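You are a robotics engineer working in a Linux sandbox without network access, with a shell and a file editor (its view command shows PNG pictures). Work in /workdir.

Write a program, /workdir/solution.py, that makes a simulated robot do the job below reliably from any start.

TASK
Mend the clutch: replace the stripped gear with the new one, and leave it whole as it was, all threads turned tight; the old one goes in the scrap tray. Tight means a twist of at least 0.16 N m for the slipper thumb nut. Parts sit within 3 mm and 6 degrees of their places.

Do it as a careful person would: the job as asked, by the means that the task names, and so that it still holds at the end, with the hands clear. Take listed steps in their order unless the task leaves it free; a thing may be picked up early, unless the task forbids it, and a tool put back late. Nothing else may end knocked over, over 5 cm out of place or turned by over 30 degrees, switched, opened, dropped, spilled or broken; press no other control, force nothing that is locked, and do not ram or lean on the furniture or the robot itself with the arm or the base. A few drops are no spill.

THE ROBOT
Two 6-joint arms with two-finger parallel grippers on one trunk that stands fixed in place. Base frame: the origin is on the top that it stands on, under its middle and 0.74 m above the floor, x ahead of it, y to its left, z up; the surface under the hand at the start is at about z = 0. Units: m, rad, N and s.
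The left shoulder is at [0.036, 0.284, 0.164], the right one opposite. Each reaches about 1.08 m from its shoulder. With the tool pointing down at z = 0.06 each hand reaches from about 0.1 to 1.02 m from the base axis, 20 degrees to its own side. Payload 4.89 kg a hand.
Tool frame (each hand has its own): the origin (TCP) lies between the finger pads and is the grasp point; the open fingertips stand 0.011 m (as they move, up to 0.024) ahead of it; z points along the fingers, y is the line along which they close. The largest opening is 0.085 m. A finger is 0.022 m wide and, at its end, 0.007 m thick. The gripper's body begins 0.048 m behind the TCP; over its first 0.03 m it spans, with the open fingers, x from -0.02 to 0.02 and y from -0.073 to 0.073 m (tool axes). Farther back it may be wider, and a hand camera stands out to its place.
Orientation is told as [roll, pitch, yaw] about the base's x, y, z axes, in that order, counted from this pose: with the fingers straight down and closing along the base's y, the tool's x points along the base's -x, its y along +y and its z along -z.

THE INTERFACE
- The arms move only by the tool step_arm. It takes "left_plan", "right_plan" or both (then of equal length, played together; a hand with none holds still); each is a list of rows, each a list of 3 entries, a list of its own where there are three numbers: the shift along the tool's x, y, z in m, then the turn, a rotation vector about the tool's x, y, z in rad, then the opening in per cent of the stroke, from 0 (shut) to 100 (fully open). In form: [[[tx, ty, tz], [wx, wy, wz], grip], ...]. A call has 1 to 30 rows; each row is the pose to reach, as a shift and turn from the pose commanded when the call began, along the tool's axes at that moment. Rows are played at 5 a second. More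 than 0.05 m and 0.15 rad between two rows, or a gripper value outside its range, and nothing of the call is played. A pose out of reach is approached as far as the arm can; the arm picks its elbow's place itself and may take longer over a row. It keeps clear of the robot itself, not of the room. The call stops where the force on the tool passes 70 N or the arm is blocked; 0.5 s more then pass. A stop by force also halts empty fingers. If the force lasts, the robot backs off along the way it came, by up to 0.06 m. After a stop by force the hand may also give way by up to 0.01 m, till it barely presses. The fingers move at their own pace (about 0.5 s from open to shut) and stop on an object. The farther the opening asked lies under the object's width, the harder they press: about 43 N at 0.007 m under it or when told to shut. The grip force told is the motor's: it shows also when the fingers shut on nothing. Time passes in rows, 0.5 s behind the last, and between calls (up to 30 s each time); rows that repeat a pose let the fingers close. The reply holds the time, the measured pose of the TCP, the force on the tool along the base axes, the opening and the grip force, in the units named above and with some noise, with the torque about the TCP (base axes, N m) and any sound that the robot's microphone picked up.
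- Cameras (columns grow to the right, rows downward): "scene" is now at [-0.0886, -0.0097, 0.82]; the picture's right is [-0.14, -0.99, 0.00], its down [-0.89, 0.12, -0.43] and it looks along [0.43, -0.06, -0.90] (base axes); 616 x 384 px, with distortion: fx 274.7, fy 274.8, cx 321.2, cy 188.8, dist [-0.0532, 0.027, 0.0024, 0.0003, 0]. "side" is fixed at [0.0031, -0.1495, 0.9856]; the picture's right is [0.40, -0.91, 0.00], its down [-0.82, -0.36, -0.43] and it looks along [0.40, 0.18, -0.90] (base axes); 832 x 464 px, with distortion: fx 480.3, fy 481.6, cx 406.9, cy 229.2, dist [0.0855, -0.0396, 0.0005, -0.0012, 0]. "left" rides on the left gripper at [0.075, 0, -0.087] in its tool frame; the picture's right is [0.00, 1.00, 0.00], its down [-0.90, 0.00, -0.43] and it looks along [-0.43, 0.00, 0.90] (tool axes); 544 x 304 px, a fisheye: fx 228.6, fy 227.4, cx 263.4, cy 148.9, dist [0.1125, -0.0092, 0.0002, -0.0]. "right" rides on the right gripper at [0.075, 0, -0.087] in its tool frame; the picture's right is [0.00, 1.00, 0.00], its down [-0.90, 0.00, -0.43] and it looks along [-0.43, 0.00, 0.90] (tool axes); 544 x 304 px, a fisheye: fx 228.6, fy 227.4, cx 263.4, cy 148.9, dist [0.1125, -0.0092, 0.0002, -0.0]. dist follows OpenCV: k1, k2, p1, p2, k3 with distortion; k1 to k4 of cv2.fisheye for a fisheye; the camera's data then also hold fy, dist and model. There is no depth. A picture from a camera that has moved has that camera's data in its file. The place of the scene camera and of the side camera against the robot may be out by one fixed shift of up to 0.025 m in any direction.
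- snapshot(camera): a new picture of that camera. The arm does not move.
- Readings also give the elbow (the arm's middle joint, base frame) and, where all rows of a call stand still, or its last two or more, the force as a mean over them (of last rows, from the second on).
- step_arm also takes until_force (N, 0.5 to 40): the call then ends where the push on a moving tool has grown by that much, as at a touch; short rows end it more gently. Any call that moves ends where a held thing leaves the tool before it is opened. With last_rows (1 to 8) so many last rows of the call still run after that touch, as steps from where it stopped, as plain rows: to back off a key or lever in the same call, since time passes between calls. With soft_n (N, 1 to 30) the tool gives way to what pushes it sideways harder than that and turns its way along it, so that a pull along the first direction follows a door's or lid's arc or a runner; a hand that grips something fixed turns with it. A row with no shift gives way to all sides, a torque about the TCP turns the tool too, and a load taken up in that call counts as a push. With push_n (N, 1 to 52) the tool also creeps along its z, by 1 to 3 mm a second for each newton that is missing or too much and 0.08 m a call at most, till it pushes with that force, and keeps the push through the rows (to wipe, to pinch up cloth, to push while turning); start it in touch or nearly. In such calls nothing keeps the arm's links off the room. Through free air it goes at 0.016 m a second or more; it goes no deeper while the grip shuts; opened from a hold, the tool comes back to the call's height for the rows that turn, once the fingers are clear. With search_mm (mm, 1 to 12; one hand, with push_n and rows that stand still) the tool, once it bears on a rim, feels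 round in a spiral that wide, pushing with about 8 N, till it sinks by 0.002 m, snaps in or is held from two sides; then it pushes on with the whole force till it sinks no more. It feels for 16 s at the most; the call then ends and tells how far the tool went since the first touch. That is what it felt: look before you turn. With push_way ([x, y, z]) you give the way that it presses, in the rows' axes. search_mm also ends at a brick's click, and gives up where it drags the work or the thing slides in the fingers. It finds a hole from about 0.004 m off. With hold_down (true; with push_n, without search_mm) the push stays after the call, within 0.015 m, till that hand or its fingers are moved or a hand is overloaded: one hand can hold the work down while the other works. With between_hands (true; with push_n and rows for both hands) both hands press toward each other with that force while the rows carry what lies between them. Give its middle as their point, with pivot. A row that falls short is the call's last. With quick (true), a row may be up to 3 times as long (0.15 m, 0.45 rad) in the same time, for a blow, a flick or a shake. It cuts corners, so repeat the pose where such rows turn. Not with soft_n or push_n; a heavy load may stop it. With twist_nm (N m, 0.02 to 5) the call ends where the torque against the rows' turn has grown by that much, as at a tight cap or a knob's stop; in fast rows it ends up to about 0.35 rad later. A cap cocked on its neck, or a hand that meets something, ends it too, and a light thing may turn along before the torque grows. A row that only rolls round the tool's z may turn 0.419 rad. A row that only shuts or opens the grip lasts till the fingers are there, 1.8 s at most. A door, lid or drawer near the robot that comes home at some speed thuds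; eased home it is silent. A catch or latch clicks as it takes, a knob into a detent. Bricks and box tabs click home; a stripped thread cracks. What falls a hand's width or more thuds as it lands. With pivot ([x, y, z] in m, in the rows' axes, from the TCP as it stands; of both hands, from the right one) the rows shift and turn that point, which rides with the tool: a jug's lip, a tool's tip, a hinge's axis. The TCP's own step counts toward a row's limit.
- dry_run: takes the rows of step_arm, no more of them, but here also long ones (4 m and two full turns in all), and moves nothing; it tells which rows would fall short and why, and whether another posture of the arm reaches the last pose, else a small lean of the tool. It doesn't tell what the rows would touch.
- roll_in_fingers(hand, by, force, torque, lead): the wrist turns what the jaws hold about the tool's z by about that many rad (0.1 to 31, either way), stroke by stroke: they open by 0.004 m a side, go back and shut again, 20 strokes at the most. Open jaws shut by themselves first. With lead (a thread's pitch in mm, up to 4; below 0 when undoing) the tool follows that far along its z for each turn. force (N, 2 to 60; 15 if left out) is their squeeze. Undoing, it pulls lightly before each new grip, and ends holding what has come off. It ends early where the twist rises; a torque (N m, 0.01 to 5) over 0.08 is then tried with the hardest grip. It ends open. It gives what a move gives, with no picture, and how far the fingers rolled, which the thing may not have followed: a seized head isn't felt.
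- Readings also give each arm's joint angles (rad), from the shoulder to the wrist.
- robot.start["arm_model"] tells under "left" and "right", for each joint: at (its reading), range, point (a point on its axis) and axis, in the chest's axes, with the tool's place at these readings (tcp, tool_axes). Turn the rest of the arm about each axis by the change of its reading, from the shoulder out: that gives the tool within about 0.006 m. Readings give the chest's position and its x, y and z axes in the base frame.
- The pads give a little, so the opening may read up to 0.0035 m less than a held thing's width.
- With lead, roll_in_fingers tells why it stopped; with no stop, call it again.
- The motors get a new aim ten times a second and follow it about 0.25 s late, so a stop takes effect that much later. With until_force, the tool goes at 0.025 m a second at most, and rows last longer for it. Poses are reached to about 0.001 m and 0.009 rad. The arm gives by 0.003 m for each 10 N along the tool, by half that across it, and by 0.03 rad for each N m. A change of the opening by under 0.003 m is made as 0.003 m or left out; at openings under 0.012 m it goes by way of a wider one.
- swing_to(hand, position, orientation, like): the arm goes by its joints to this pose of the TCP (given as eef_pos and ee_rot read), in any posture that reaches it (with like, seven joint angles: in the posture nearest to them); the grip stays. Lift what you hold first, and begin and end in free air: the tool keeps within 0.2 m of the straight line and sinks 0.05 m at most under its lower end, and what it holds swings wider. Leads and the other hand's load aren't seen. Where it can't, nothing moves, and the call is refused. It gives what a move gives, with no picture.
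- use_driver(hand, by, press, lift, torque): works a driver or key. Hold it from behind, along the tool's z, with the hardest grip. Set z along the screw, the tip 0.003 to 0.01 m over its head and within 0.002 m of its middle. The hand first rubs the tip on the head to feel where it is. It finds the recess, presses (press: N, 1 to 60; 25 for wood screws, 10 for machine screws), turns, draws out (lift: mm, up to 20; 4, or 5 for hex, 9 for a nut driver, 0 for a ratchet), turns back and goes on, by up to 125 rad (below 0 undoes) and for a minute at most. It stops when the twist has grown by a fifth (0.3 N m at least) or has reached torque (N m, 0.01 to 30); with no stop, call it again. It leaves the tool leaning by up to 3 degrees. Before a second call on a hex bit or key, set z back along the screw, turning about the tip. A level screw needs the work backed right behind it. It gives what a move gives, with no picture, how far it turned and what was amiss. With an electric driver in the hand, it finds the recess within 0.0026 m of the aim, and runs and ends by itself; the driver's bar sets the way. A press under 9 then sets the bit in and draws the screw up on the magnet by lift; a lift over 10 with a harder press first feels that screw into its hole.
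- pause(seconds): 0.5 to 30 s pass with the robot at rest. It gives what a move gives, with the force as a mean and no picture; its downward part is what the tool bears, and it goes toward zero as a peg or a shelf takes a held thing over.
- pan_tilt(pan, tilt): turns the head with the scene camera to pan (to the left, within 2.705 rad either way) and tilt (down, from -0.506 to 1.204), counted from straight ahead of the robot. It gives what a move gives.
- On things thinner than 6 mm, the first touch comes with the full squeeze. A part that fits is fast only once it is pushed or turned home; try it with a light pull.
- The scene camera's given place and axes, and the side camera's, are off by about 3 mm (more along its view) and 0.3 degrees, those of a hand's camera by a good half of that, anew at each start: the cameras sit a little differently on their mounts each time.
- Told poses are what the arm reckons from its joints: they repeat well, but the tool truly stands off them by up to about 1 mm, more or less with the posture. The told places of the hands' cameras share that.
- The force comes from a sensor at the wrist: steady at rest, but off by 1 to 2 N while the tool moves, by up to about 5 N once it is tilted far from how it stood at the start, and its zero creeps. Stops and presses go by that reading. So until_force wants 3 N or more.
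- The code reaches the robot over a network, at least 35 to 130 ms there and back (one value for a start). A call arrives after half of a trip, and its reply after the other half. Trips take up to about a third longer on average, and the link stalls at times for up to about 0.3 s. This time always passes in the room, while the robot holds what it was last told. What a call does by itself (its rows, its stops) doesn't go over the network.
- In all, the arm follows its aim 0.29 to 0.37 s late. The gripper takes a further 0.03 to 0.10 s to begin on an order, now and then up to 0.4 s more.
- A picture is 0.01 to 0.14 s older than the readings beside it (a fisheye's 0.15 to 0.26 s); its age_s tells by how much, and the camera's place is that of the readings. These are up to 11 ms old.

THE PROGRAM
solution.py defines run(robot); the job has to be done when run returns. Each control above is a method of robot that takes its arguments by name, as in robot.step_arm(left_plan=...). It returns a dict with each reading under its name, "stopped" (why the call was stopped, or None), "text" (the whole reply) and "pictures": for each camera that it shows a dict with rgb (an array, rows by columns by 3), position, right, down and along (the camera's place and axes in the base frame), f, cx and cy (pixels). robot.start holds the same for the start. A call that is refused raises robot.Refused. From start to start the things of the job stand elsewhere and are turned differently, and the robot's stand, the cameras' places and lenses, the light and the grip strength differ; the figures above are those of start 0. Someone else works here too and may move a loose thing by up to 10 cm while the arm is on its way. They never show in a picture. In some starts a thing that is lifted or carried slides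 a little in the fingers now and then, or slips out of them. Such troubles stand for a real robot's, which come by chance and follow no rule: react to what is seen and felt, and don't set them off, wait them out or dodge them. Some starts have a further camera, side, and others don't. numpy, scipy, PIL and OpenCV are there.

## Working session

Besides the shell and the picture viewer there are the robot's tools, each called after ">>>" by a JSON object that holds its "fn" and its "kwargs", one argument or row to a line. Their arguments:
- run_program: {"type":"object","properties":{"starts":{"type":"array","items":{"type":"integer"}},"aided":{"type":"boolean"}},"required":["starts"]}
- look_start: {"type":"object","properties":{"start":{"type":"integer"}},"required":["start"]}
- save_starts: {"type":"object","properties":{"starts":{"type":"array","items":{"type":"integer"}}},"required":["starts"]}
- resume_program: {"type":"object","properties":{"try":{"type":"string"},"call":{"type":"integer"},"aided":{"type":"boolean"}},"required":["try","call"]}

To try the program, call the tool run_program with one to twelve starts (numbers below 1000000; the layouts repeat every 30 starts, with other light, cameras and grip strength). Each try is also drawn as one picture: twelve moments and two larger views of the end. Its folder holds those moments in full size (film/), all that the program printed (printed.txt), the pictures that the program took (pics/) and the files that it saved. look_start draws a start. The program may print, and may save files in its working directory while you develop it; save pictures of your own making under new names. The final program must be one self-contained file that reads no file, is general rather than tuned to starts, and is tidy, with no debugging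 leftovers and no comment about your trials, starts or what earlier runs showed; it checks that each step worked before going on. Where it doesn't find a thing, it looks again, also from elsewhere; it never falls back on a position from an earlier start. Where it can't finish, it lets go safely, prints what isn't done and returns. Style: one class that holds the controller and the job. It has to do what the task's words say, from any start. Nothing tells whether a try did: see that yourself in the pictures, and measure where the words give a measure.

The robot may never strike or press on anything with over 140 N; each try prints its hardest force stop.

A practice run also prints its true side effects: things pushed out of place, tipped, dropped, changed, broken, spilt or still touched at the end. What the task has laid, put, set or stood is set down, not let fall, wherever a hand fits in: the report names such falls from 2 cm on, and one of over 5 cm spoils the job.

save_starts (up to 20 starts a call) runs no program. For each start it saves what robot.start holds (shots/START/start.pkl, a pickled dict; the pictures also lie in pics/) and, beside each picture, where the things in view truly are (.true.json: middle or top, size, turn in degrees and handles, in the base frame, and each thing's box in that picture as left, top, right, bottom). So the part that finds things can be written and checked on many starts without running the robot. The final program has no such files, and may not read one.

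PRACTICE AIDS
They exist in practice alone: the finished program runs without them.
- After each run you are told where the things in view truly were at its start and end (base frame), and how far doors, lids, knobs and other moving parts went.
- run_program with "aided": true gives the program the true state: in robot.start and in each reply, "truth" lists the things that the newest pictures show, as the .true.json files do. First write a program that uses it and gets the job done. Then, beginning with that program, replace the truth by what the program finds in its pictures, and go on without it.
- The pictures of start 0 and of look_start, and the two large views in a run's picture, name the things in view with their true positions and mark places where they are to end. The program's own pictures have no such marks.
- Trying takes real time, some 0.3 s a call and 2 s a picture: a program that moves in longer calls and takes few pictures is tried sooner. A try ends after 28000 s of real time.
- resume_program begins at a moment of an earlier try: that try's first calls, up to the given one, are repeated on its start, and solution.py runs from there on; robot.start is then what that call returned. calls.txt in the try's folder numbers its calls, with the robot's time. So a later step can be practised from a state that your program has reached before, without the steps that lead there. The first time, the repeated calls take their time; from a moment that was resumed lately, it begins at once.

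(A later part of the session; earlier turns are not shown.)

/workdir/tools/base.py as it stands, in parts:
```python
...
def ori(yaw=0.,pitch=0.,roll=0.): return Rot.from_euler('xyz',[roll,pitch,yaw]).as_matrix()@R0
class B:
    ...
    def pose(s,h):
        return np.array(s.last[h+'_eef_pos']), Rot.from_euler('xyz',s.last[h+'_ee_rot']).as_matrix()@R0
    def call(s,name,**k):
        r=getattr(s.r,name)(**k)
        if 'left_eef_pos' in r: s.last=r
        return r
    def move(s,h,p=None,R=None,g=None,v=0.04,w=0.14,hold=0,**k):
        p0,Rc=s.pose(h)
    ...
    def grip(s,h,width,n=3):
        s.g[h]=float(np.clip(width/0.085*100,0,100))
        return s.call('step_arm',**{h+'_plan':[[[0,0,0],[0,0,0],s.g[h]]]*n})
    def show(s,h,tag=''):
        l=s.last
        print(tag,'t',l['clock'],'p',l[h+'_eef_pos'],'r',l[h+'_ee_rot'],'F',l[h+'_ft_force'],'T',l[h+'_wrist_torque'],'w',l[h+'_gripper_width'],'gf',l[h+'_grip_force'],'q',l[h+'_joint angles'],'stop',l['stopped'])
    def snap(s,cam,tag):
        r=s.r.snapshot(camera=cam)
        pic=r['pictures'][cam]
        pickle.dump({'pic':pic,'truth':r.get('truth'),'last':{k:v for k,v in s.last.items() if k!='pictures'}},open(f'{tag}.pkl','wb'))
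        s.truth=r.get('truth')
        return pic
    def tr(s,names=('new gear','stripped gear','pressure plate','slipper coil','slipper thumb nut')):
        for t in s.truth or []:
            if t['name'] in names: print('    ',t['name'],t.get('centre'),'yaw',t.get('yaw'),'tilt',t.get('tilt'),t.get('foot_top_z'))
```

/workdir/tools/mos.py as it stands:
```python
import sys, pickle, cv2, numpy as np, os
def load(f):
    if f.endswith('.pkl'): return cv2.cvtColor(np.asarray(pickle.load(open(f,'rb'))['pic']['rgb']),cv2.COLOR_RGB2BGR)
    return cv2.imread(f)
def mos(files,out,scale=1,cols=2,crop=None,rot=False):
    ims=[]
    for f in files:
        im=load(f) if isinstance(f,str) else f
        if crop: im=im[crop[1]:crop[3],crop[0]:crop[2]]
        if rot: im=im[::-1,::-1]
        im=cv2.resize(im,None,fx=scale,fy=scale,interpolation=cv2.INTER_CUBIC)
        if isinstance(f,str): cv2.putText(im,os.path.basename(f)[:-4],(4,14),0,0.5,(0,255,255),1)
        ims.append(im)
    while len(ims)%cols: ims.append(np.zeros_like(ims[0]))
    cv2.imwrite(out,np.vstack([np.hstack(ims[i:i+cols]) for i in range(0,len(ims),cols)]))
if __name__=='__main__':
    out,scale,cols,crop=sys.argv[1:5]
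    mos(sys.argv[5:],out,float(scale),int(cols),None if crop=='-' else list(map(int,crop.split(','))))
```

View /workdir/view/a.png

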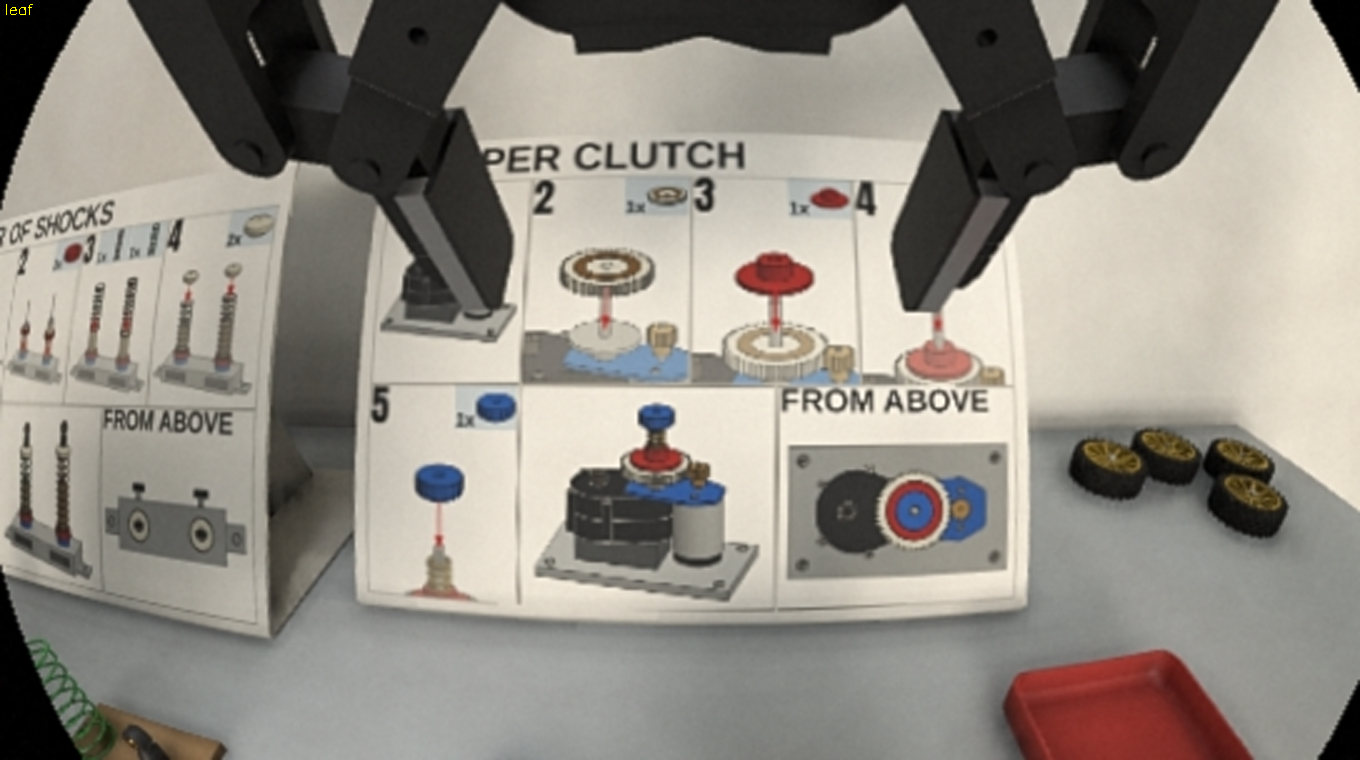

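View /workdir/view/b.png

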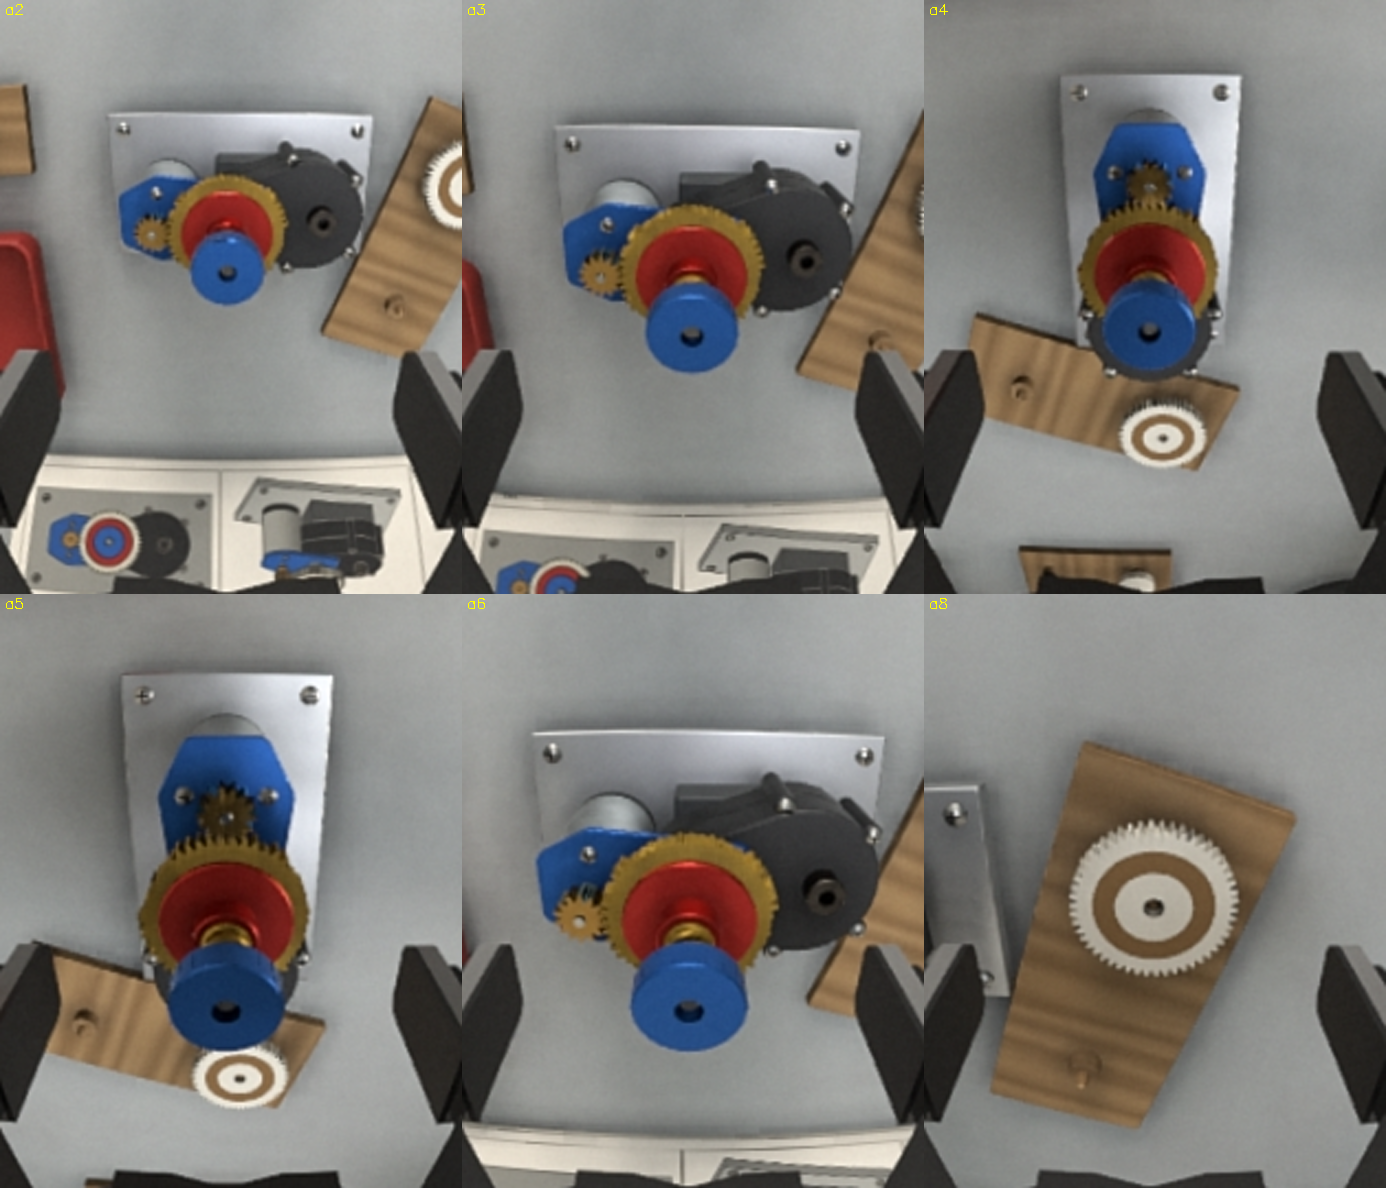

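View /workdir/view/c.png

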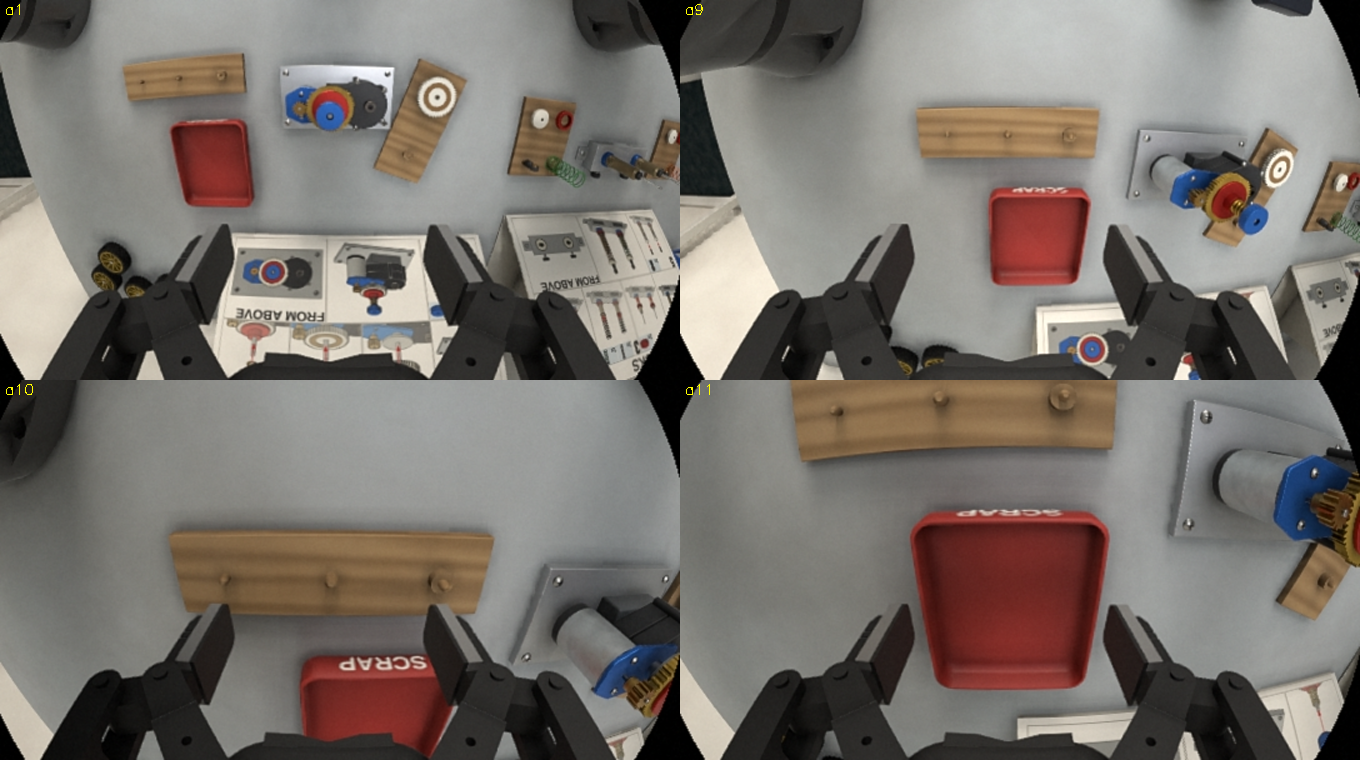

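```bash
cd /workdir; cat > tools/e2.py <<'EOF'
def extra(r):
    print('   >>',[l for l in r['text'].split('\n') if not l.startswith(('left_','right_','chest','head','clock'))])
def run(robot):
    b=B(robot)
    h='right'
    b.move(h,[0.3,-0.2,0.33])
    b.move(h,[0.24,0.0,0.2],ori(0),g=50)
    b.move(h,[0.24,0.0,0.14],ori(0),v=0.01,hold=2); b.show(h)
    b.move(h,[0.24,0.0,0.14],ori(0),v=0.01,hold=2); b.show(h); b.snap(h,'a0'); b.tr()
    r=b.grip(h,0.022); b.show(h); extra(r); b.snap(h,'a1'); b.tr()
    for i in range(8):
        r=b.call('roll_in_fingers',hand=h,by=-6.28,lead=-1.0,force=25); b.show(h); extra(r); print([k for k in r if not k.startswith(('left_','right_'))]); b.snap(h,f'b{i}'); b.tr(['slipper thumb nut','slipper coil','pressure plate'])
        if r['right_grip_force']>5: break
    p,R=b.pose(h)
    r=b.move(h,p+[0,0,0.03],v=0.005,until_force=8); b.show(h); extra(r); b.snap(h,'c'); b.tr()
EOF
cat tools/base.py tools/e2.py > solution.py
```

```text
(no output)
```

>>> {"fn": "run_program", "kwargs": {
  "starts": [0],
  "aided": true
}}

```text
start 0: the program ran to its end; ended at 224 s after 23 calls; force stops 0; side effects: sl nut is still touched; picture: runs/004_start0/film.png
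truly, at the start (base frame, m): new gear middle [0.232, 0.137, 0.02], turned -109.0 degrees; pressure plate middle [0.24, 0.0, 0.093], turned -90.0 degrees; slipper coil middle [0.24, 0.0, 0.107], turned -90.0 degrees; slipper thumb nut middle [0.24, 0.0, 0.121], turned -90.0 degrees; stripped gear middle [0.24, 0.0, 0.083], turned -90.0 degrees; scrap tray top [0.332, -0.17, 0.004], turned -90.0 degrees; leaflet middle [0.556, 0.046, 0.133], turned -90.0 degrees; buggy wheel middle [0.6, -0.32, 0.013], turned 90.0 degrees; buggy wheel middle [0.53, -0.43, 0.013], turned 165.0 degrees; buggy wheel middle [0.615, -0.4, 0.013], turned 115.0 degrees; scrap tray middle [0.332, -0.17, 0.012], turned -90.0 degrees; buggy wheel middle [0.59, -0.48, 0.013], turned 140.0 degrees; rod end middle [0.323, 0.305, 0.027], turned -90.0 degrees; short green coil middle [0.323, 0.359, 0.042], turned -90.0 degrees; leaflet middle [0.519, 0.51, 0.133], turned -90.0 degrees
truly, at the end (base frame, m): new gear middle [0.232, 0.137, 0.02], turned -109.0 degrees; pressure plate middle [0.24, 0.0, 0.093], turned -90.0 degrees; slipper coil middle [0.24, 0.0, 0.107], turned -90.0 degrees; slipper thumb nut middle [0.24, 0.0, 0.163], turned 109.0 degrees; stripped gear middle [0.24, 0.0, 0.083], turned -90.0 degrees; scrap tray top [0.332, -0.17, 0.004], turned -90.0 degrees; gear board middle [0.274, 0.123, 0.011], turned -109.0 degrees; scrap tray middle [0.332, -0.17, 0.012], turned -90.0 degrees; clutch board middle [0.205, -0.205, 0.011], turned -90.0 degrees; leaflet middle [0.556, 0.046, 0.133], turned -90.0 degrees; spring cup middle [0.251, 0.305, 0.019], turned -90.0 degrees; rod end middle [0.323, 0.305, 0.027], turned -90.0 degrees; peg board middle [0.285, 0.332, 0.01],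 turned -90.0 degrees; short green coil middle [0.323, 0.359, 0.042], turned -90.0 degrees; preload collar middle [0.251, 0.359, 0.013], turned -90.0 degrees; leaflet middle [0.519, 0.51, 0.133], turned -90.0 degrees
tilt 0 [0.099, 0.115]
     slipper thumb nut [0.24, 0.0, 0.125] yaw -91.0 tilt 0 [0.119, 0.131]
 t 170.5 p [0.24, 0.0004, 0.1444] r [0.012, -0.004, 3.114] F [0.1, -0.2, 0.1] T [0.05, 0.0, 0.02] w 0.0385 gf 0.0 q [0.871, 0.01, 0.0, 2.1, 2.098, 1.576, -2.243] stop None
   >> ['fingers rolled: -6.283', 'strokes: 3']
['stopped', 'text', 'clock', 'chest position', 'chest axes', 'head pan, tilt', 'fingers rolled', 'strokes', 'truth', 'pictures']
     pressure plate [0.24, 0.0, 0.093] yaw -90.0 tilt 0 [0.087, 0.099]
     slipper coil [0.24, 0.0, 0.107] yaw -90.0 tilt 0 [0.099, 0.115]
     slipper thumb nut [0.24, 0.0, 0.126] yaw -91.0 tilt 0 [0.12, 0.132]
 t 204.3 p [0.2398, 0.0004, 0.1447] r [0.009, 0.004, 3.112] F [-0.7, -0.3, 0.3] T [0.05, -0.08, 0.01] w 0.0385 gf 0.0 q [0.873, 0.005, 0.0, 2.105, 2.107, 1.578, -2.239] stop None
   >> ['fingers rolled: -6.283', 'strokes: 3']
['stopped', 'text', 'clock', 'chest position', 'chest axes', 'head pan, tilt', 'fingers rolled', 'strokes', 'truth', 'pictures']
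     pressure plate [0.24, 0.0, 0.093] yaw -90.0 tilt 0 [0.087, 0.099]
     slipper coil [0.24, 0.0, 0.107] yaw -90.0 tilt 0 [0.099, 0.115]
     slipper thumb nut [0.24, 0.0, 0.127] yaw -92.0 tilt 0 [0.121, 0.133]
 t 222.1 p [0.2401, 0.0002, 0.1504] r [0.005, 0.003, -2.826] F [-0.5, 0.6, 0.0] T [-0.07, -0.07, 0.01] w 0.026 gf 42.4 q [0.873, -0.003, 0.0, 2.1, 2.096, 1.578, -2.585] stop it has come off its thread and is still held
   >> ['fingers rolled: -3.491', 'strokes: 2', 'stopped: it has come off its thread and is still held']
['stopped', 'text', 'clock', 'chest position', 'chest axes', 'head pan, tilt', 'fingers rolled', 'strokes', 'truth', 'pictures']
     pressure plate [0.24, 0.0, 0.093] yaw -90.0 tilt 0 [0.087, 0.099]
     slipper coil [0.24, 0.0, 0.107] yaw -90.0 tilt 0 [0.099, 0.115]
     slipper thumb nut [0.24, 0.0, 0.132] yaw 109.0 tilt 1 [0.126, 0.139]
 t 224.1 p [0.2398, 0.0002, 0.1808] r [0.005, 0.003, -2.826] F [-0.5, 0.3, 0.1] T [-0.02, -0.07, 0.01] w 0.026 gf 22.5 q [0.873, -0.042, 0.0, 2.049, 2.007, 1.578, -2.585] stop None
   >> ["right joints allow a turn about the tool's z of: [5.585, -0.349]"]
     new gear [0.232, 0.137, 0.02] yaw -109.0 tilt 0 [0.016, 0.024]
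     pressure plate [0.24, 0.0, 0.093] yaw -90.0 tilt 0 [0.087, 0.099]
     slipper coil [0.24, 0.0, 0.107] yaw -90.0 tilt 0 [0.099, 0.115]
     slipper thumb nut [0.24, 0.0, 0.163] yaw 109.0 tilt 1 [0.157, 0.169]
     stripped gear [0.24, 0.0, 0.083] yaw -90.0 tilt 0 [0.079, 0.087]
```

```bash
cd /workdir; R=runs/004_start0; grep -v "^\['stopped\|pressure plate\|slipper coil\|gear" $R/printed.txt | head -30| cut -c1-220; python3 tools/mos.py view/b.png 2.2 3 160,20,370,290 $R/a0.pkl $R/a1.pkl $R/b0.pkl $R/b6.pkl $R/b7.pkl $R/c.pkl
```

```text
 t 6.4 p [0.2403, 0.0004, 0.14] r [0.001, 0.005, 0.0] F [0.1, -0.2, 0.8] T [0.04, 0.04, 0.03] w 0.0424 gf 0.1 q [0.866, 0.01, 0.0, 2.115, 2.124, 1.566, 0.867] stop None
 t 7.7 p [0.2403, 0.0003, 0.1399] r [0.0, 0.0, 0.0] F [-0.3, -0.8, 0.5] T [0.11, -0.03, 0.03] w 0.0424 gf 0.1 q [0.869, 0.01, 0.0, 2.117, 2.129, 1.571, 0.869] stop None
     slipper thumb nut [0.24, 0.0, 0.121] yaw -90.0 tilt 0 [0.115, 0.127]
 t 9.3 p [0.2401, 0.0, 0.1401] r [0.002, 0.0, 0.0] F [-0.6, -0.4, 1.1] T [0.15, -0.02, 0.0] w 0.026 gf 17.0 q [0.867, 0.009, 0.0, 2.119, 2.129, 1.569, 0.869] stop None
   >> ["right joints allow a turn about the tool's z of: [2.094, -3.84]"]
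     slipper thumb nut [0.24, 0.0, 0.121] yaw -90.0 tilt 0 [0.115, 0.127]
 t 34.1 p [0.2399, 0.0002, 0.1409] r [0.004, -0.002, -3.141] F [-0.1, -0.6, 0.4] T [0.11, 0.0, 0.02] w 0.0387 gf 0.1 q [0.869, 0.01, 0.0, 2.114, 2.121, 1.571, -2.272] stop None
   >> ['fingers rolled: -6.283', 'strokes: 3']
     slipper thumb nut [0.24, 0.0, 0.122] yaw -90.0 tilt 0 [0.116, 0.128]
 t 68.1 p [0.2403, 0.0002, 0.1415] r [-0.001, 0.002, 3.135] F [-0.4, -0.1, 0.6] T [0.02, -0.06, 0.0] w 0.0387 gf 0.1 q [0.867, 0.007, 0.0, 2.117, 2.126, 1.571, -2.267] stop None
   >> ['fingers rolled: -6.283', 'strokes: 3']
     slipper thumb nut [0.24, 0.0, 0.123] yaw -90.0 tilt 0 [0.117, 0.129]
 t 102.4 p [0.24, 0.0002, 0.1423] r [-0.007, -0.004, 3.131] F [-0.4, 0.3, 0.6] T [-0.05, -0.06, 0.01] w 0.0385 gf 0.0 q [0.866, 0.003, 0.0, 2.117, 2.122, 1.564, -2.265] stop None
   >> ['fingers rolled: -6.283', 'strokes: 3']
     slipper thumb nut [0.24, 0.0, 0.124] yaw -91.0 tilt 0 [0.118, 0.13]
 t 136.1 p [0.2403, 0.0, 0.1437] r [0.002, -0.009, 3.122] F [-0.3, 0.1, 0.3] T [0.0, -0.03, 0.0] w 0.0387 gf 0.1 q [0.864, 0.005, 0.0, 2.108, 2.107, 1.564, -2.257] stop None
   >> ['fingers rolled: -6.283', 'strokes: 3']
     slipper thumb nut [0.24, 0.0, 0.125] yaw -91.0 tilt 0 [0.119, 0.131]
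 t 170.5 p [0.24, 0.0004, 0.1444] r [0.012, -0.004, 3.114] F [0.1, -0.2, 0.1] T [0.05, 0.0, 0.02] w 0.0385 gf 0.0 q [0.871, 0.01, 0.0, 2.1, 2.098, 1.576, -2.243] stop None
   >> ['fingers rolled: -6.283', 'strokes: 3']
     slipper thumb nut [0.24, 0.0, 0.126] yaw -91.0 tilt 0 [0.12, 0.132]
 t 204.3 p [0.2398, 0.0004, 0.1447] r [0.009, 0.004, 3.112] F [-0.7, -0.3, 0.3] T [0.05, -0.08, 0.01] w 0.0385 gf 0.0 q [0.873, 0.005, 0.0, 2.105, 2.107, 1.578, -2.239] stop None
   >> ['fingers rolled: -6.283', 'strokes: 3']
     slipper thumb nut [0.24, 0.0, 0.127] yaw -92.0 tilt 0 [0.121, 0.133]
 t 222.1 p [0.2401, 0.0002, 0.1504] r [0.005, 0.003, -2.826] F [-0.5, 0.6, 0.0] T [-0.07, -0.07, 0.01] w 0.026 gf 42.4 q [0.873, -0.003, 0.0, 2.1, 2.096, 1.578, -2.585] stop it has come off its thread and is still held
   >> ['fingers rolled: -3.491', 'strokes: 2', 'stopped: it has come off its thread and is still held']
     slipper thumb nut [0.24, 0.0, 0.132] yaw 109.0 tilt 1 [0.126, 0.139]
 t 224.1 p [0.2398, 0.0002, 0.1808] r [0.005, 0.003, -2.826] F [-0.5, 0.3, 0.1] T [-0.02, -0.07, 0.01] w 0.026 gf 22.5 q [0.873, -0.042, 0.0, 2.049, 2.007, 1.578, -2.585] stop None
   >> ["right joints allow a turn about the tool's z of: [5.585, -0.349]"]
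     slipper thumb nut [0.24, 0.0, 0.163] yaw 109.0 tilt 1 [0.157, 0.169]
Traceback (most recent call last):
  File "/workdir/tools/mos.py", line 18, in <module>
    mos(sys.argv[5:],out,float(scale),int(cols),None if crop=='-' else list(map(int,crop.split(','))))
    ~~~^^^^^^^^^^^^^^^^^^^^^^^^^^^^^^^^^^^^^^^^^^^^^^^^^^^^^^^^^^^^^^^^^^^^^^^^^^^^^^^^^^^^^^^^^^^^^^^
  File "/workdir/tools/mos.py", line 8, in mos
    im=load(f) if isinstance(f,str) else f
       ~~~~^^^
  File "/workdir/tools/mos.py", line 3, in load
    if f.endswith('.pkl'): return cv2.cvtColor(np.asarray(pickle.load(open(f,'rb'))['pic']['rgb']),cv2.COLOR_RGB2BGR)
                                                                      ~~~~^^^^^^^^
FileNotFoundError: [Errno 2] No such file or directory: 'runs/004_start0/b7.pkl'
```

View /workdir/view/b.png

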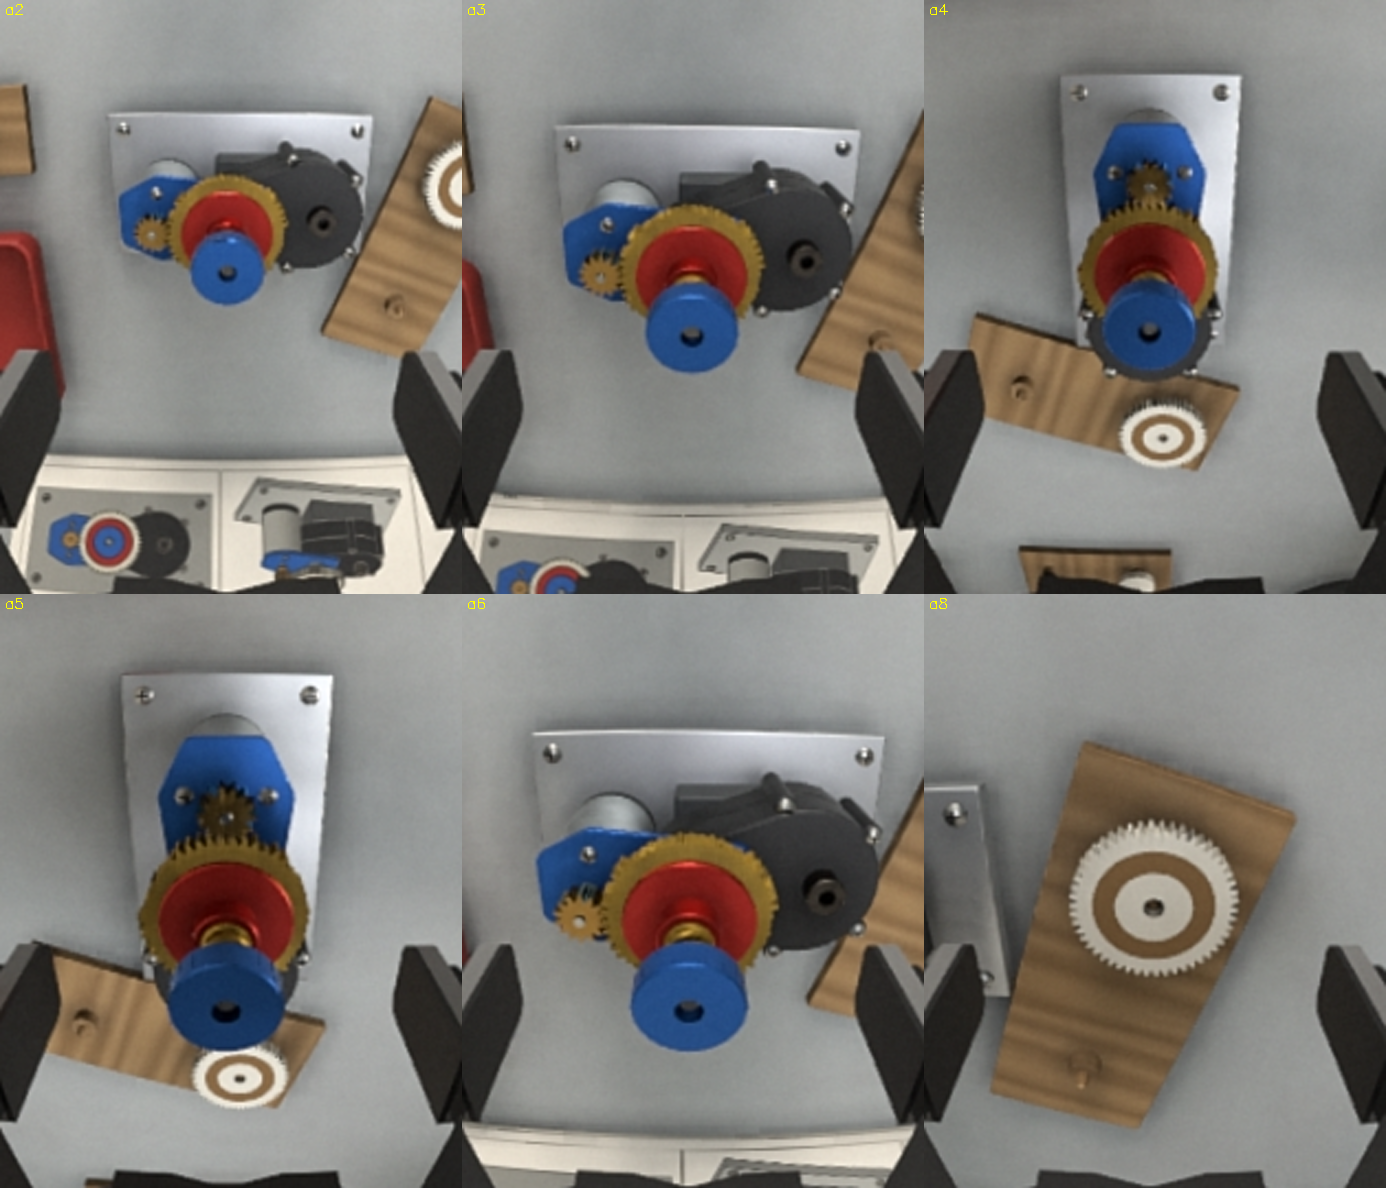

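```bash
cd /workdir; cat > tools/cam.py <<'EOF'
import numpy as np, cv2, pickle
class Cam:
    def __init__(s,pic):
        s.rgb=np.asarray(pic['rgb']); s.p=np.array(pic['position'],float)
        R=np.array([pic['right'],pic['down'],pic['along']],float); u,_,vt=np.linalg.svd(R); s.R=u@vt
        s.f=np.array([pic['f'],pic.get('fy',pic['f'])]); s.c=np.array([pic['cx'],pic['cy']]); s.d=np.array(pic.get('dist',np.zeros(5)),float); s.fish=pic.get('model')=='fisheye'
        s.K=np.array([[s.f[0],0,s.c[0]],[0,s.f[1],s.c[1]],[0,0,1]])
    def proj(s,P):
        q=(np.asarray(P,float)-s.p)@s.R.T
        if s.fish:
            r=np.hypot(q[...,0],q[...,1])+1e-12; t=np.arctan2(r,q[...,2]); k=s.d
            td=t*(1+k[0]*t**2+k[1]*t**4+k[2]*t**6+k[3]*t**8)
            return q[...,:2]*(td/r)[...,None]*s.f+s.c
        x=q[...,0]/q[...,2]; y=q[...,1]/q[...,2]; r2=x*x+y*y; k1,k2,p1,p2,k3=s.d
        a=1+k1*r2+k2*r2**2+k3*r2**3
        return np.stack([x*a+2*p1*x*y+p2*(r2+2*x*x),y*a+p1*(r2+2*y*y)+2*p2*x*y],-1)*s.f+s.c
    def ray(s,uv):
        uv=np.asarray(uv,float).reshape(-1,1,2)
        n=(cv2.fisheye.undistortPoints(uv,s.K,s.d[:4]) if s.fish else cv2.undistortPoints(uv,s.K,s.d)).reshape(-1,2)
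        d=np.c_[n,np.ones(len(n))]@s.R
        return d/np.linalg.norm(d,axis=1)[:,None]
    def hit(s,uv,z):
        d=s.ray(uv); return s.p+d*((z-s.p[2])/d[:,2])[:,None]
    def ortho(s,c,z,half,res):
        a=np.arange(-half,half+res/2,res)
        X,Y=np.meshgrid(c[0]+a,c[1]+a,indexing='ij')
        uv=s.proj(np.stack([X,Y,np.full_like(X,z)],-1)).astype(np.float32)
        return cv2.remap(s.rgb,uv[...,0],uv[...,1],cv2.INTER_CUBIC)
def L(f):
    d=pickle.load(open(f,'rb')); c=Cam(d['pic']); c.truth=d.get('truth'); c.last=d.get('last'); return c
def zoom(c,P,half,scale,circles=()):
    uv=c.proj(P); x0,y0=int(uv[0]-half),int(uv[1]-half)
    M=np.array([[scale,0,-x0*scale],[0,scale,-y0*scale]],float)
    im=cv2.warpAffine(cv2.cvtColor(c.rgb,cv2.COLOR_RGB2BGR),M,(int(2*half*scale),)*2,flags=cv2.INTER_CUBIC)
    t=np.linspace(0,2*np.pi,48)
    for (x,y,z,r) in circles:
        q=(c.proj(np.c_[x+r*np.cos(t),y+r*np.sin(t),z+0*t])-[x0,y0])*scale
        for u in q: cv2.circle(im,(int(round(u[0])),int(round(u[1]))),1,(0,255,0),-1)
    return im
def grid(ims,cols,out):
    ims=list(ims)
    while len(ims)%cols: ims.append(np.zeros_like(ims[0]))
    cv2.imwrite(out,np.vstack([np.hstack(ims[i:i+cols]) for i in range(0,len(ims),cols)]))
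EOF
python3 -c "
import sys; sys.path.insert(0,'tools')
from cam import *
ims=[]
for n in ['a10','a11']:
    c=L(f'runs/003_start0/{n}.pkl')
    for y in (-0.271,-0.205,-0.139):
        ims.append(zoom(c,[0.205,y,0.012],22,9,[(0.205,y,0.008,0.005),(0.205,y,0.021,0.002)]))
for n in ['a1','b6','c']:
    c=L(f'runs/004_start0/{n}.pkl'); p=np.array(c.last['right_eef_pos'])
    ims.append(zoom(c,p-[0,0,0.03],66,3))
grid(ims,3,'view/a.png')
"
```

```text
(no output)
```

View /workdir/view/a.png

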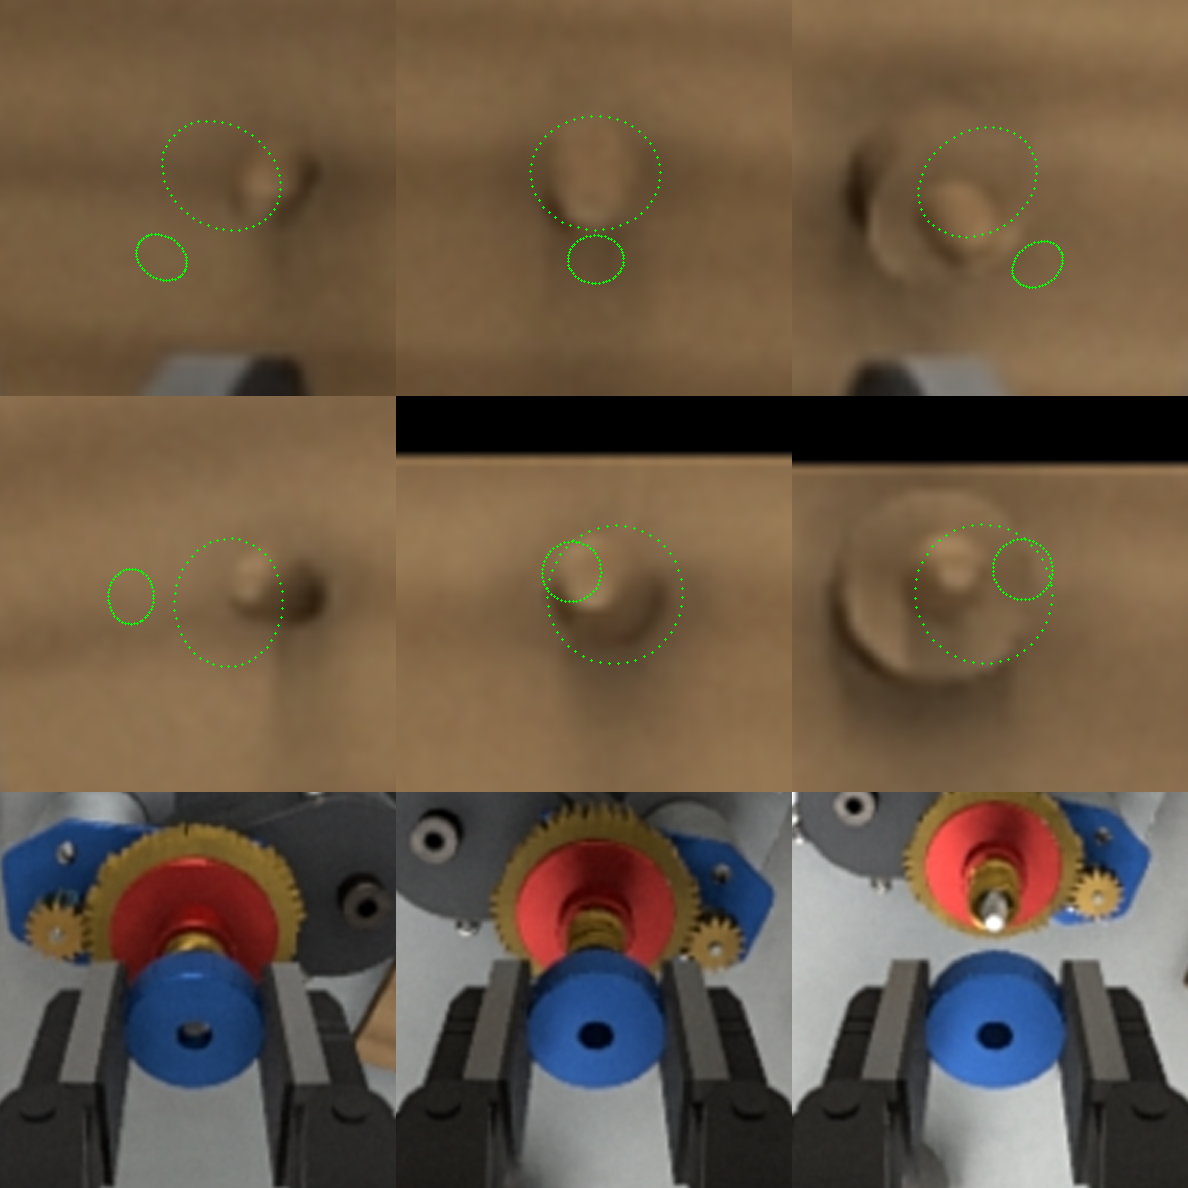

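```bash
cd /workdir; cat >> tools/base.py <<'EOF'
def extra(r):
    print('   >>',[l for l in r['text'].split('\n') if not l.startswith(('left','right','chest','head','clock'))])
def fine(b,h,p,R,n=2):
    for i in range(n): b.move(h,p,R,v=0.01,hold=2)
EOF
cat > tools/e3.py <<'EOF'
import sys
def run(robot):
    sys.stdout=open('log.txt','w',buffering=1)
    b=B(robot); h='right'; 
EOF
cat > tools/e3.py <<'EOF'
import sys
def run(robot):
    sys.stdout=open('log.txt','w',buffering=1)
    robot.start.update(robot.pause(seconds=0.5))
    b=B(robot); h='right'; b.g[h]=20
    S=np.array([0.24,0.0]); 
    def at(xy,z): return [xy[0],xy[1],z]
    b.move(h,at(S,0.18),ori(-1.5)); b.move(h,at(S,0.18),ori(0)); b.snap(h,'n0'); b.show(h)
    def park(xy,z,w,tag,R):
        b.move(h,at(xy,0.18),R); b.move(h,at(xy,z+0.008),R,v=0.02); b.show(h,'above')
        r=b.move(h,at(xy,z-0.004),R,v=0.001,until_force=3); b.show(h,'down'); extra(r); b.snap(h,tag+'_d'); b.tr()
        b.grip(h,w); b.move(h,at(xy,0.06),R,v=0.01); b.snap(h,tag+'_p'); b.tr()
        b.move(h,at(xy,0.18),R)
    park([0.35,-0.06],0.025,0.04,'nut',ori(0))
    b.move(h,at(S,0.18),ori(0),g=35); fine(b,h,at(S,0.126),ori(0)); b.snap(h,'c0')
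    b.grip(h,0.010); b.show(h,'coil'); b.snap(h,'c1'); b.tr()
    r=b.move(h,at(S,0.18),ori(0),v=0.004,until_force=15); b.show(h); extra(r); b.snap(h,'c2'); b.tr()
    park([0.37,0.0],0.027,0.03,'coil',ori(0))
    b.move(h,at(S,0.18),ori(0),g=35); fine(b,h,at(S,0.14),ori(0)); b.snap(h,'p00'); fine(b,h,at(S,0.1165),ori(0)); b.snap(h,'p0'); b.show(h)
    b.grip(h,0.010); b.show(h,'plate'); b.snap(h,'p1'); b.tr()
    r=b.move(h,at(S,0.18),ori(0),v=0.004,until_force=15); b.show(h); extra(r); b.snap(h,'p2'); b.tr()
    park([0.315,-0.02],0.0295,0.03,'plate',ori(0))
    R=ori(np.pi/2)
    b.move(h,at(S,0.18),R,g=80); fine(b,h,at(S,0.14),R); b.snap(h,'g00'); fine(b,h,at(S,0.101),R); b.snap(h,'g0'); b.show(h)
    b.grip(h,0.046); b.show(h,'gear'); b.snap(h,'g1'); b.tr()
    r=b.move(h,at(S,0.18),R,v=0.004,until_force=15); b.show(h); extra(r); b.snap(h,'g2'); b.tr()
    park([0.332,-0.17],0.026,0.065,'gear',R)
    b.move(h,at(S,0.18),R,g=100); b.move(h,at(S,0.13),R); b.snap(h,'s0'); b.move(h,at(S,0.13),ori(0)); b.snap(h,'s1')
    b.move(h,at(S,0.14),ori(0,-0.6)); b.snap(h,'s2'); b.show(h)
    b.move(h,at(S,0.18),ori(0))
EOF
cat tools/base.py tools/e3.py > solution.py
```

```text
(no output)
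```

>>> {"fn": "resume_program", "kwargs": {
  "try": "004_start0",
  "call": 22,
  "aided": true
}}

```text
start 0: the program crashed; ended at 1708 s after 991 calls; force stops 0; side effects: sl nut is still touched; picture: runs/005_start0/film.png
truly, at the start (base frame, m): new gear middle [0.232, 0.137, 0.02], turned -109.0 degrees; pressure plate middle [0.24, 0.0, 0.093], turned -90.0 degrees; slipper coil middle [0.24, 0.0, 0.107], turned -90.0 degrees; slipper thumb nut middle [0.24, 0.0, 0.121], turned -90.0 degrees; stripped gear middle [0.24, 0.0, 0.083], turned -90.0 degrees; scrap tray top [0.332, -0.17, 0.004], turned -90.0 degrees; leaflet middle [0.556, 0.046, 0.133], turned -90.0 degrees; buggy wheel middle [0.6, -0.32, 0.013], turned 90.0 degrees; buggy wheel middle [0.53, -0.43, 0.013], turned 165.0 degrees; buggy wheel middle [0.615, -0.4, 0.013], turned 115.0 degrees; scrap tray middle [0.332, -0.17, 0.012], turned -90.0 degrees; buggy wheel middle [0.59, -0.48, 0.013], turned 140.0 degrees; rod end middle [0.323, 0.305, 0.027], turned -90.0 degrees; short green coil middle [0.323, 0.359, 0.042], turned -90.0 degrees; leaflet middle [0.519, 0.51, 0.133], turned -90.0 degrees
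truly, at the end (base frame, m): new gear middle [0.232, 0.137, 0.02], turned -109.0 degrees; pressure plate middle [0.24, 0.0, 0.093], turned -90.0 degrees; slipper coil middle [0.24, 0.0, 0.107], turned -90.0 degrees; slipper thumb nut middle [0.154, 0.021, 0.069], turned 173.0 degrees; stripped gear middle [0.24, 0.0, 0.083], turned -90.0 degrees; scrap tray top [0.332, -0.17, 0.004], turned -90.0 degrees; gear board middle [0.274, 0.123, 0.011], turned -109.0 degrees; clutch board middle [0.205, -0.205, 0.011], turned -90.0 degrees; scrap tray middle [0.332, -0.17, 0.012], turned -90.0 degrees; spring cup middle [0.251, 0.305, 0.019], turned -90.0 degrees; rod end middle [0.323, 0.305, 0.027], turned -90.0 degrees; peg board middle [0.285, 0.332, 0.01], turned -90.0 degrees; leaflet middle [0.556, 0.046, 0.133], turned -90.0 degrees; preload collar middle [0.251, 0.359, 0.013], turned -90.0 degrees; short green coil middle [0.323, 0.359, 0.042], turned -90.0 degrees; leaflet middle [0.519, 0.51, 0.133], turned -90.0 degrees
Robot())
  File "solution.py", line 59, in run
    park([0.35,-0.06],0.025,0.04,'nut',ori(0))
    ~~~~^^^^^^^^^^^^^^^^^^^^^^^^^^^^^^^^^^^^^^
  File "solution.py", line 56, in park
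    r=b.move(h,at(xy,z-0.004),R,v=0.001,until_force=3); b.show(h,'down'); extra(r); b.snap(h,tag+'_d'); b.tr()
  File "solution.py", line 25, in move
    if m<n and not r['stopped']: return s.move(h,p,R,None,v,w,hold,**k)
                                        ~~~~~~^^^^^^^^^^^^^^^^^^^^^^^^^
  File "solution.py", line 25, in move
    if m<n and not r['stopped']: return s.move(h,p,R,None,v,w,hold,**k)
                                        ~~~~~~^^^^^^^^^^^^^^^^^^^^^^^^^
  File "solution.py", line 25, in move
    if m<n and not r['stopped']: return s.move(h,p,R,None,v,w,hold,**k)
                                        ~~~~~~^^^^^^^^^^^^^^^^^^^^^^^^^
  [Previous line repeated 982 more times]
  File "solution.py", line 24, in move
    r=s.call('step_arm',**{h+'_plan':rows},**k)
  File "solution.py", line 12, in call
    r=getattr(s.r,name)(**k)
    ~~~~~~~~~^^^^^^^^^^^^^^^^^^^^^^^^^^^^^^^^^^^^^^^^^^^^^^^^^^^^^^^^^^^^^^^^^^^^^^^^^^^^^^^^^^^^
    for chunk in iterable:
                 ^^^^^^^^
    yield from _iterencode_dict(o, _current_indent_level)
    yield from chunks
    yield from chunks
    yield from chunks
    yield from chunks
    yield buf + _floatstr(value)
                ~~~~~~~~~^^^^^^^
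RecursionError: maximum recursion depth exceeded
```

```bash
cd /workdir; cat runs/005_start0/log.txt | cut -c1-250 | head; sed -n 18,40p runs/005_start0/calls.txt
```

```text
 t 227.7 p [0.2383, 0.0022, 0.1802] r [0.007, 0.002, -2.342] F [-0.2, -0.5, 0.4] T [0.08, -0.02, 0.01] w 0.026 gf 41.4 q [0.88, -0.038, 0.0, 2.049, 2.012, 1.578, -3.063] stop None
above t 229.7 p [0.237, 0.0026, 0.1801] r [0.019, 0.0, -2.342] F [-0.2, -0.6, 0.1] T [0.11, -0.03, 0.0] w 0.026 gf 41.5 q [0.888, -0.035, 0.0, 2.046, 2.009, 1.59, -3.054] stop None
18 204.3 s roll_in_fingers
19 204.4 s snapshot
20 222.1 s roll_in_fingers
21 222.2 s snapshot
22 224.1 s step_arm
23 225.2 s pause
24 226.8 s step_arm
25 227.7 s step_arm
26 227.8 s snapshot
27 228.8 s step_arm
28 229.7 s step_arm
29 231.0 s step_arm
30 232.3 s step_arm
31 233.7 s step_arm
32 235.0 s step_arm
33 236.3 s step_arm
34 237.7 s step_arm
35 239.0 s step_arm
36 240.3 s step_arm
37 241.6 s step_arm
38 243.0 s step_arm
39 244.3 s step_arm
40 245.6 s step_arm
```

```bash
cd /workdir; python3 - <<'EOF'
s=open('tools/base.py').read()
s=s.replace("if m<n and not r['stopped']: return","if m<n and not r['stopped'] and s.n<20:\n            s.n+=1; return")
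s=s.replace("        return r\n    def grip","        if not r['stopped'] and np.linalg.norm(s.pose(h)[0]-p)>0.02: raise RuntimeError(r['text'])\n        return r\n    def grip")
open('tools/base.py','w').write(s)
s=open('tools/e3.py').read()
s=s.replace("ori(-1.5)","ori(1.7)")
open('tools/e3.py','w').write(s)
EOF
cat tools/base.py tools/e3.py > solution.py; python3 -c "import solution"
```

```text
(no output)
```

>>> {"fn": "resume_program", "kwargs": {
  "try": "004_start0",
  "call": 22,
  "aided": true
}}

```text
start 0: the program ran to its end; ended at 329 s after 74 calls; force stops 0; side effects: none; picture: runs/006_start0/film.png
truly, at the start (base frame, m): new gear middle [0.232, 0.137, 0.02], turned -109.0 degrees; pressure plate middle [0.24, 0.0, 0.093], turned -90.0 degrees; slipper coil middle [0.24, 0.0, 0.107], turned -90.0 degrees; slipper thumb nut middle [0.24, 0.0, 0.121], turned -90.0 degrees; stripped gear middle [0.24, 0.0, 0.083], turned -90.0 degrees; scrap tray top [0.332, -0.17, 0.004], turned -90.0 degrees; leaflet middle [0.556, 0.046, 0.133], turned -90.0 degrees; buggy wheel middle [0.6, -0.32, 0.013], turned 90.0 degrees; buggy wheel middle [0.53, -0.43, 0.013], turned 165.0 degrees; buggy wheel middle [0.615, -0.4, 0.013], turned 115.0 degrees; scrap tray middle [0.332, -0.17, 0.012], turned -90.0 degrees; buggy wheel middle [0.59, -0.48, 0.013], turned 140.0 degrees; rod end middle [0.323, 0.305, 0.027], turned -90.0 degrees; short green coil middle [0.323, 0.359, 0.042], turned -90.0 degrees; leaflet middle [0.519, 0.51, 0.133], turned -90.0 degrees
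truly, at the end (base frame, m): new gear middle [0.232, 0.137, 0.02], turned -109.0 degrees; pressure plate middle [0.316, -0.02, 0.006], turned -90.0 degrees; slipper coil middle [0.37, 0.0, 0.008], turned -90.0 degrees; slipper thumb nut middle [0.35, -0.06, 0.006], turned -90.0 degrees; stripped gear middle [0.332, -0.171, 0.008], turned -90.0 degrees; scrap tray top [0.332, -0.17, 0.004], turned -90.0 degrees; gear board middle [0.274, 0.123, 0.011], turned -109.0 degrees; scrap tray middle [0.332, -0.17, 0.012], turned -90.0 degrees; clutch board middle [0.205, -0.205, 0.011], turned -90.0 degrees; leaflet middle [0.556, 0.046, 0.133], turned -90.0 degrees; spring cup middle [0.251, 0.305, 0.019], turned -90.0 degrees; rod end middle [0.323, 0.305, 0.027], turned -90.0 degrees; peg board middle [0.285, 0.332, 0.01], turned -90.0 degrees; short green coil middle [0.323, 0.359, 0.042], turned -90.0 degrees; preload collar middle [0.251, 0.359, 0.013], turned -90.0 degrees; leaflet middle [0.519, 0.51, 0.133], turned -90.0 degrees
```

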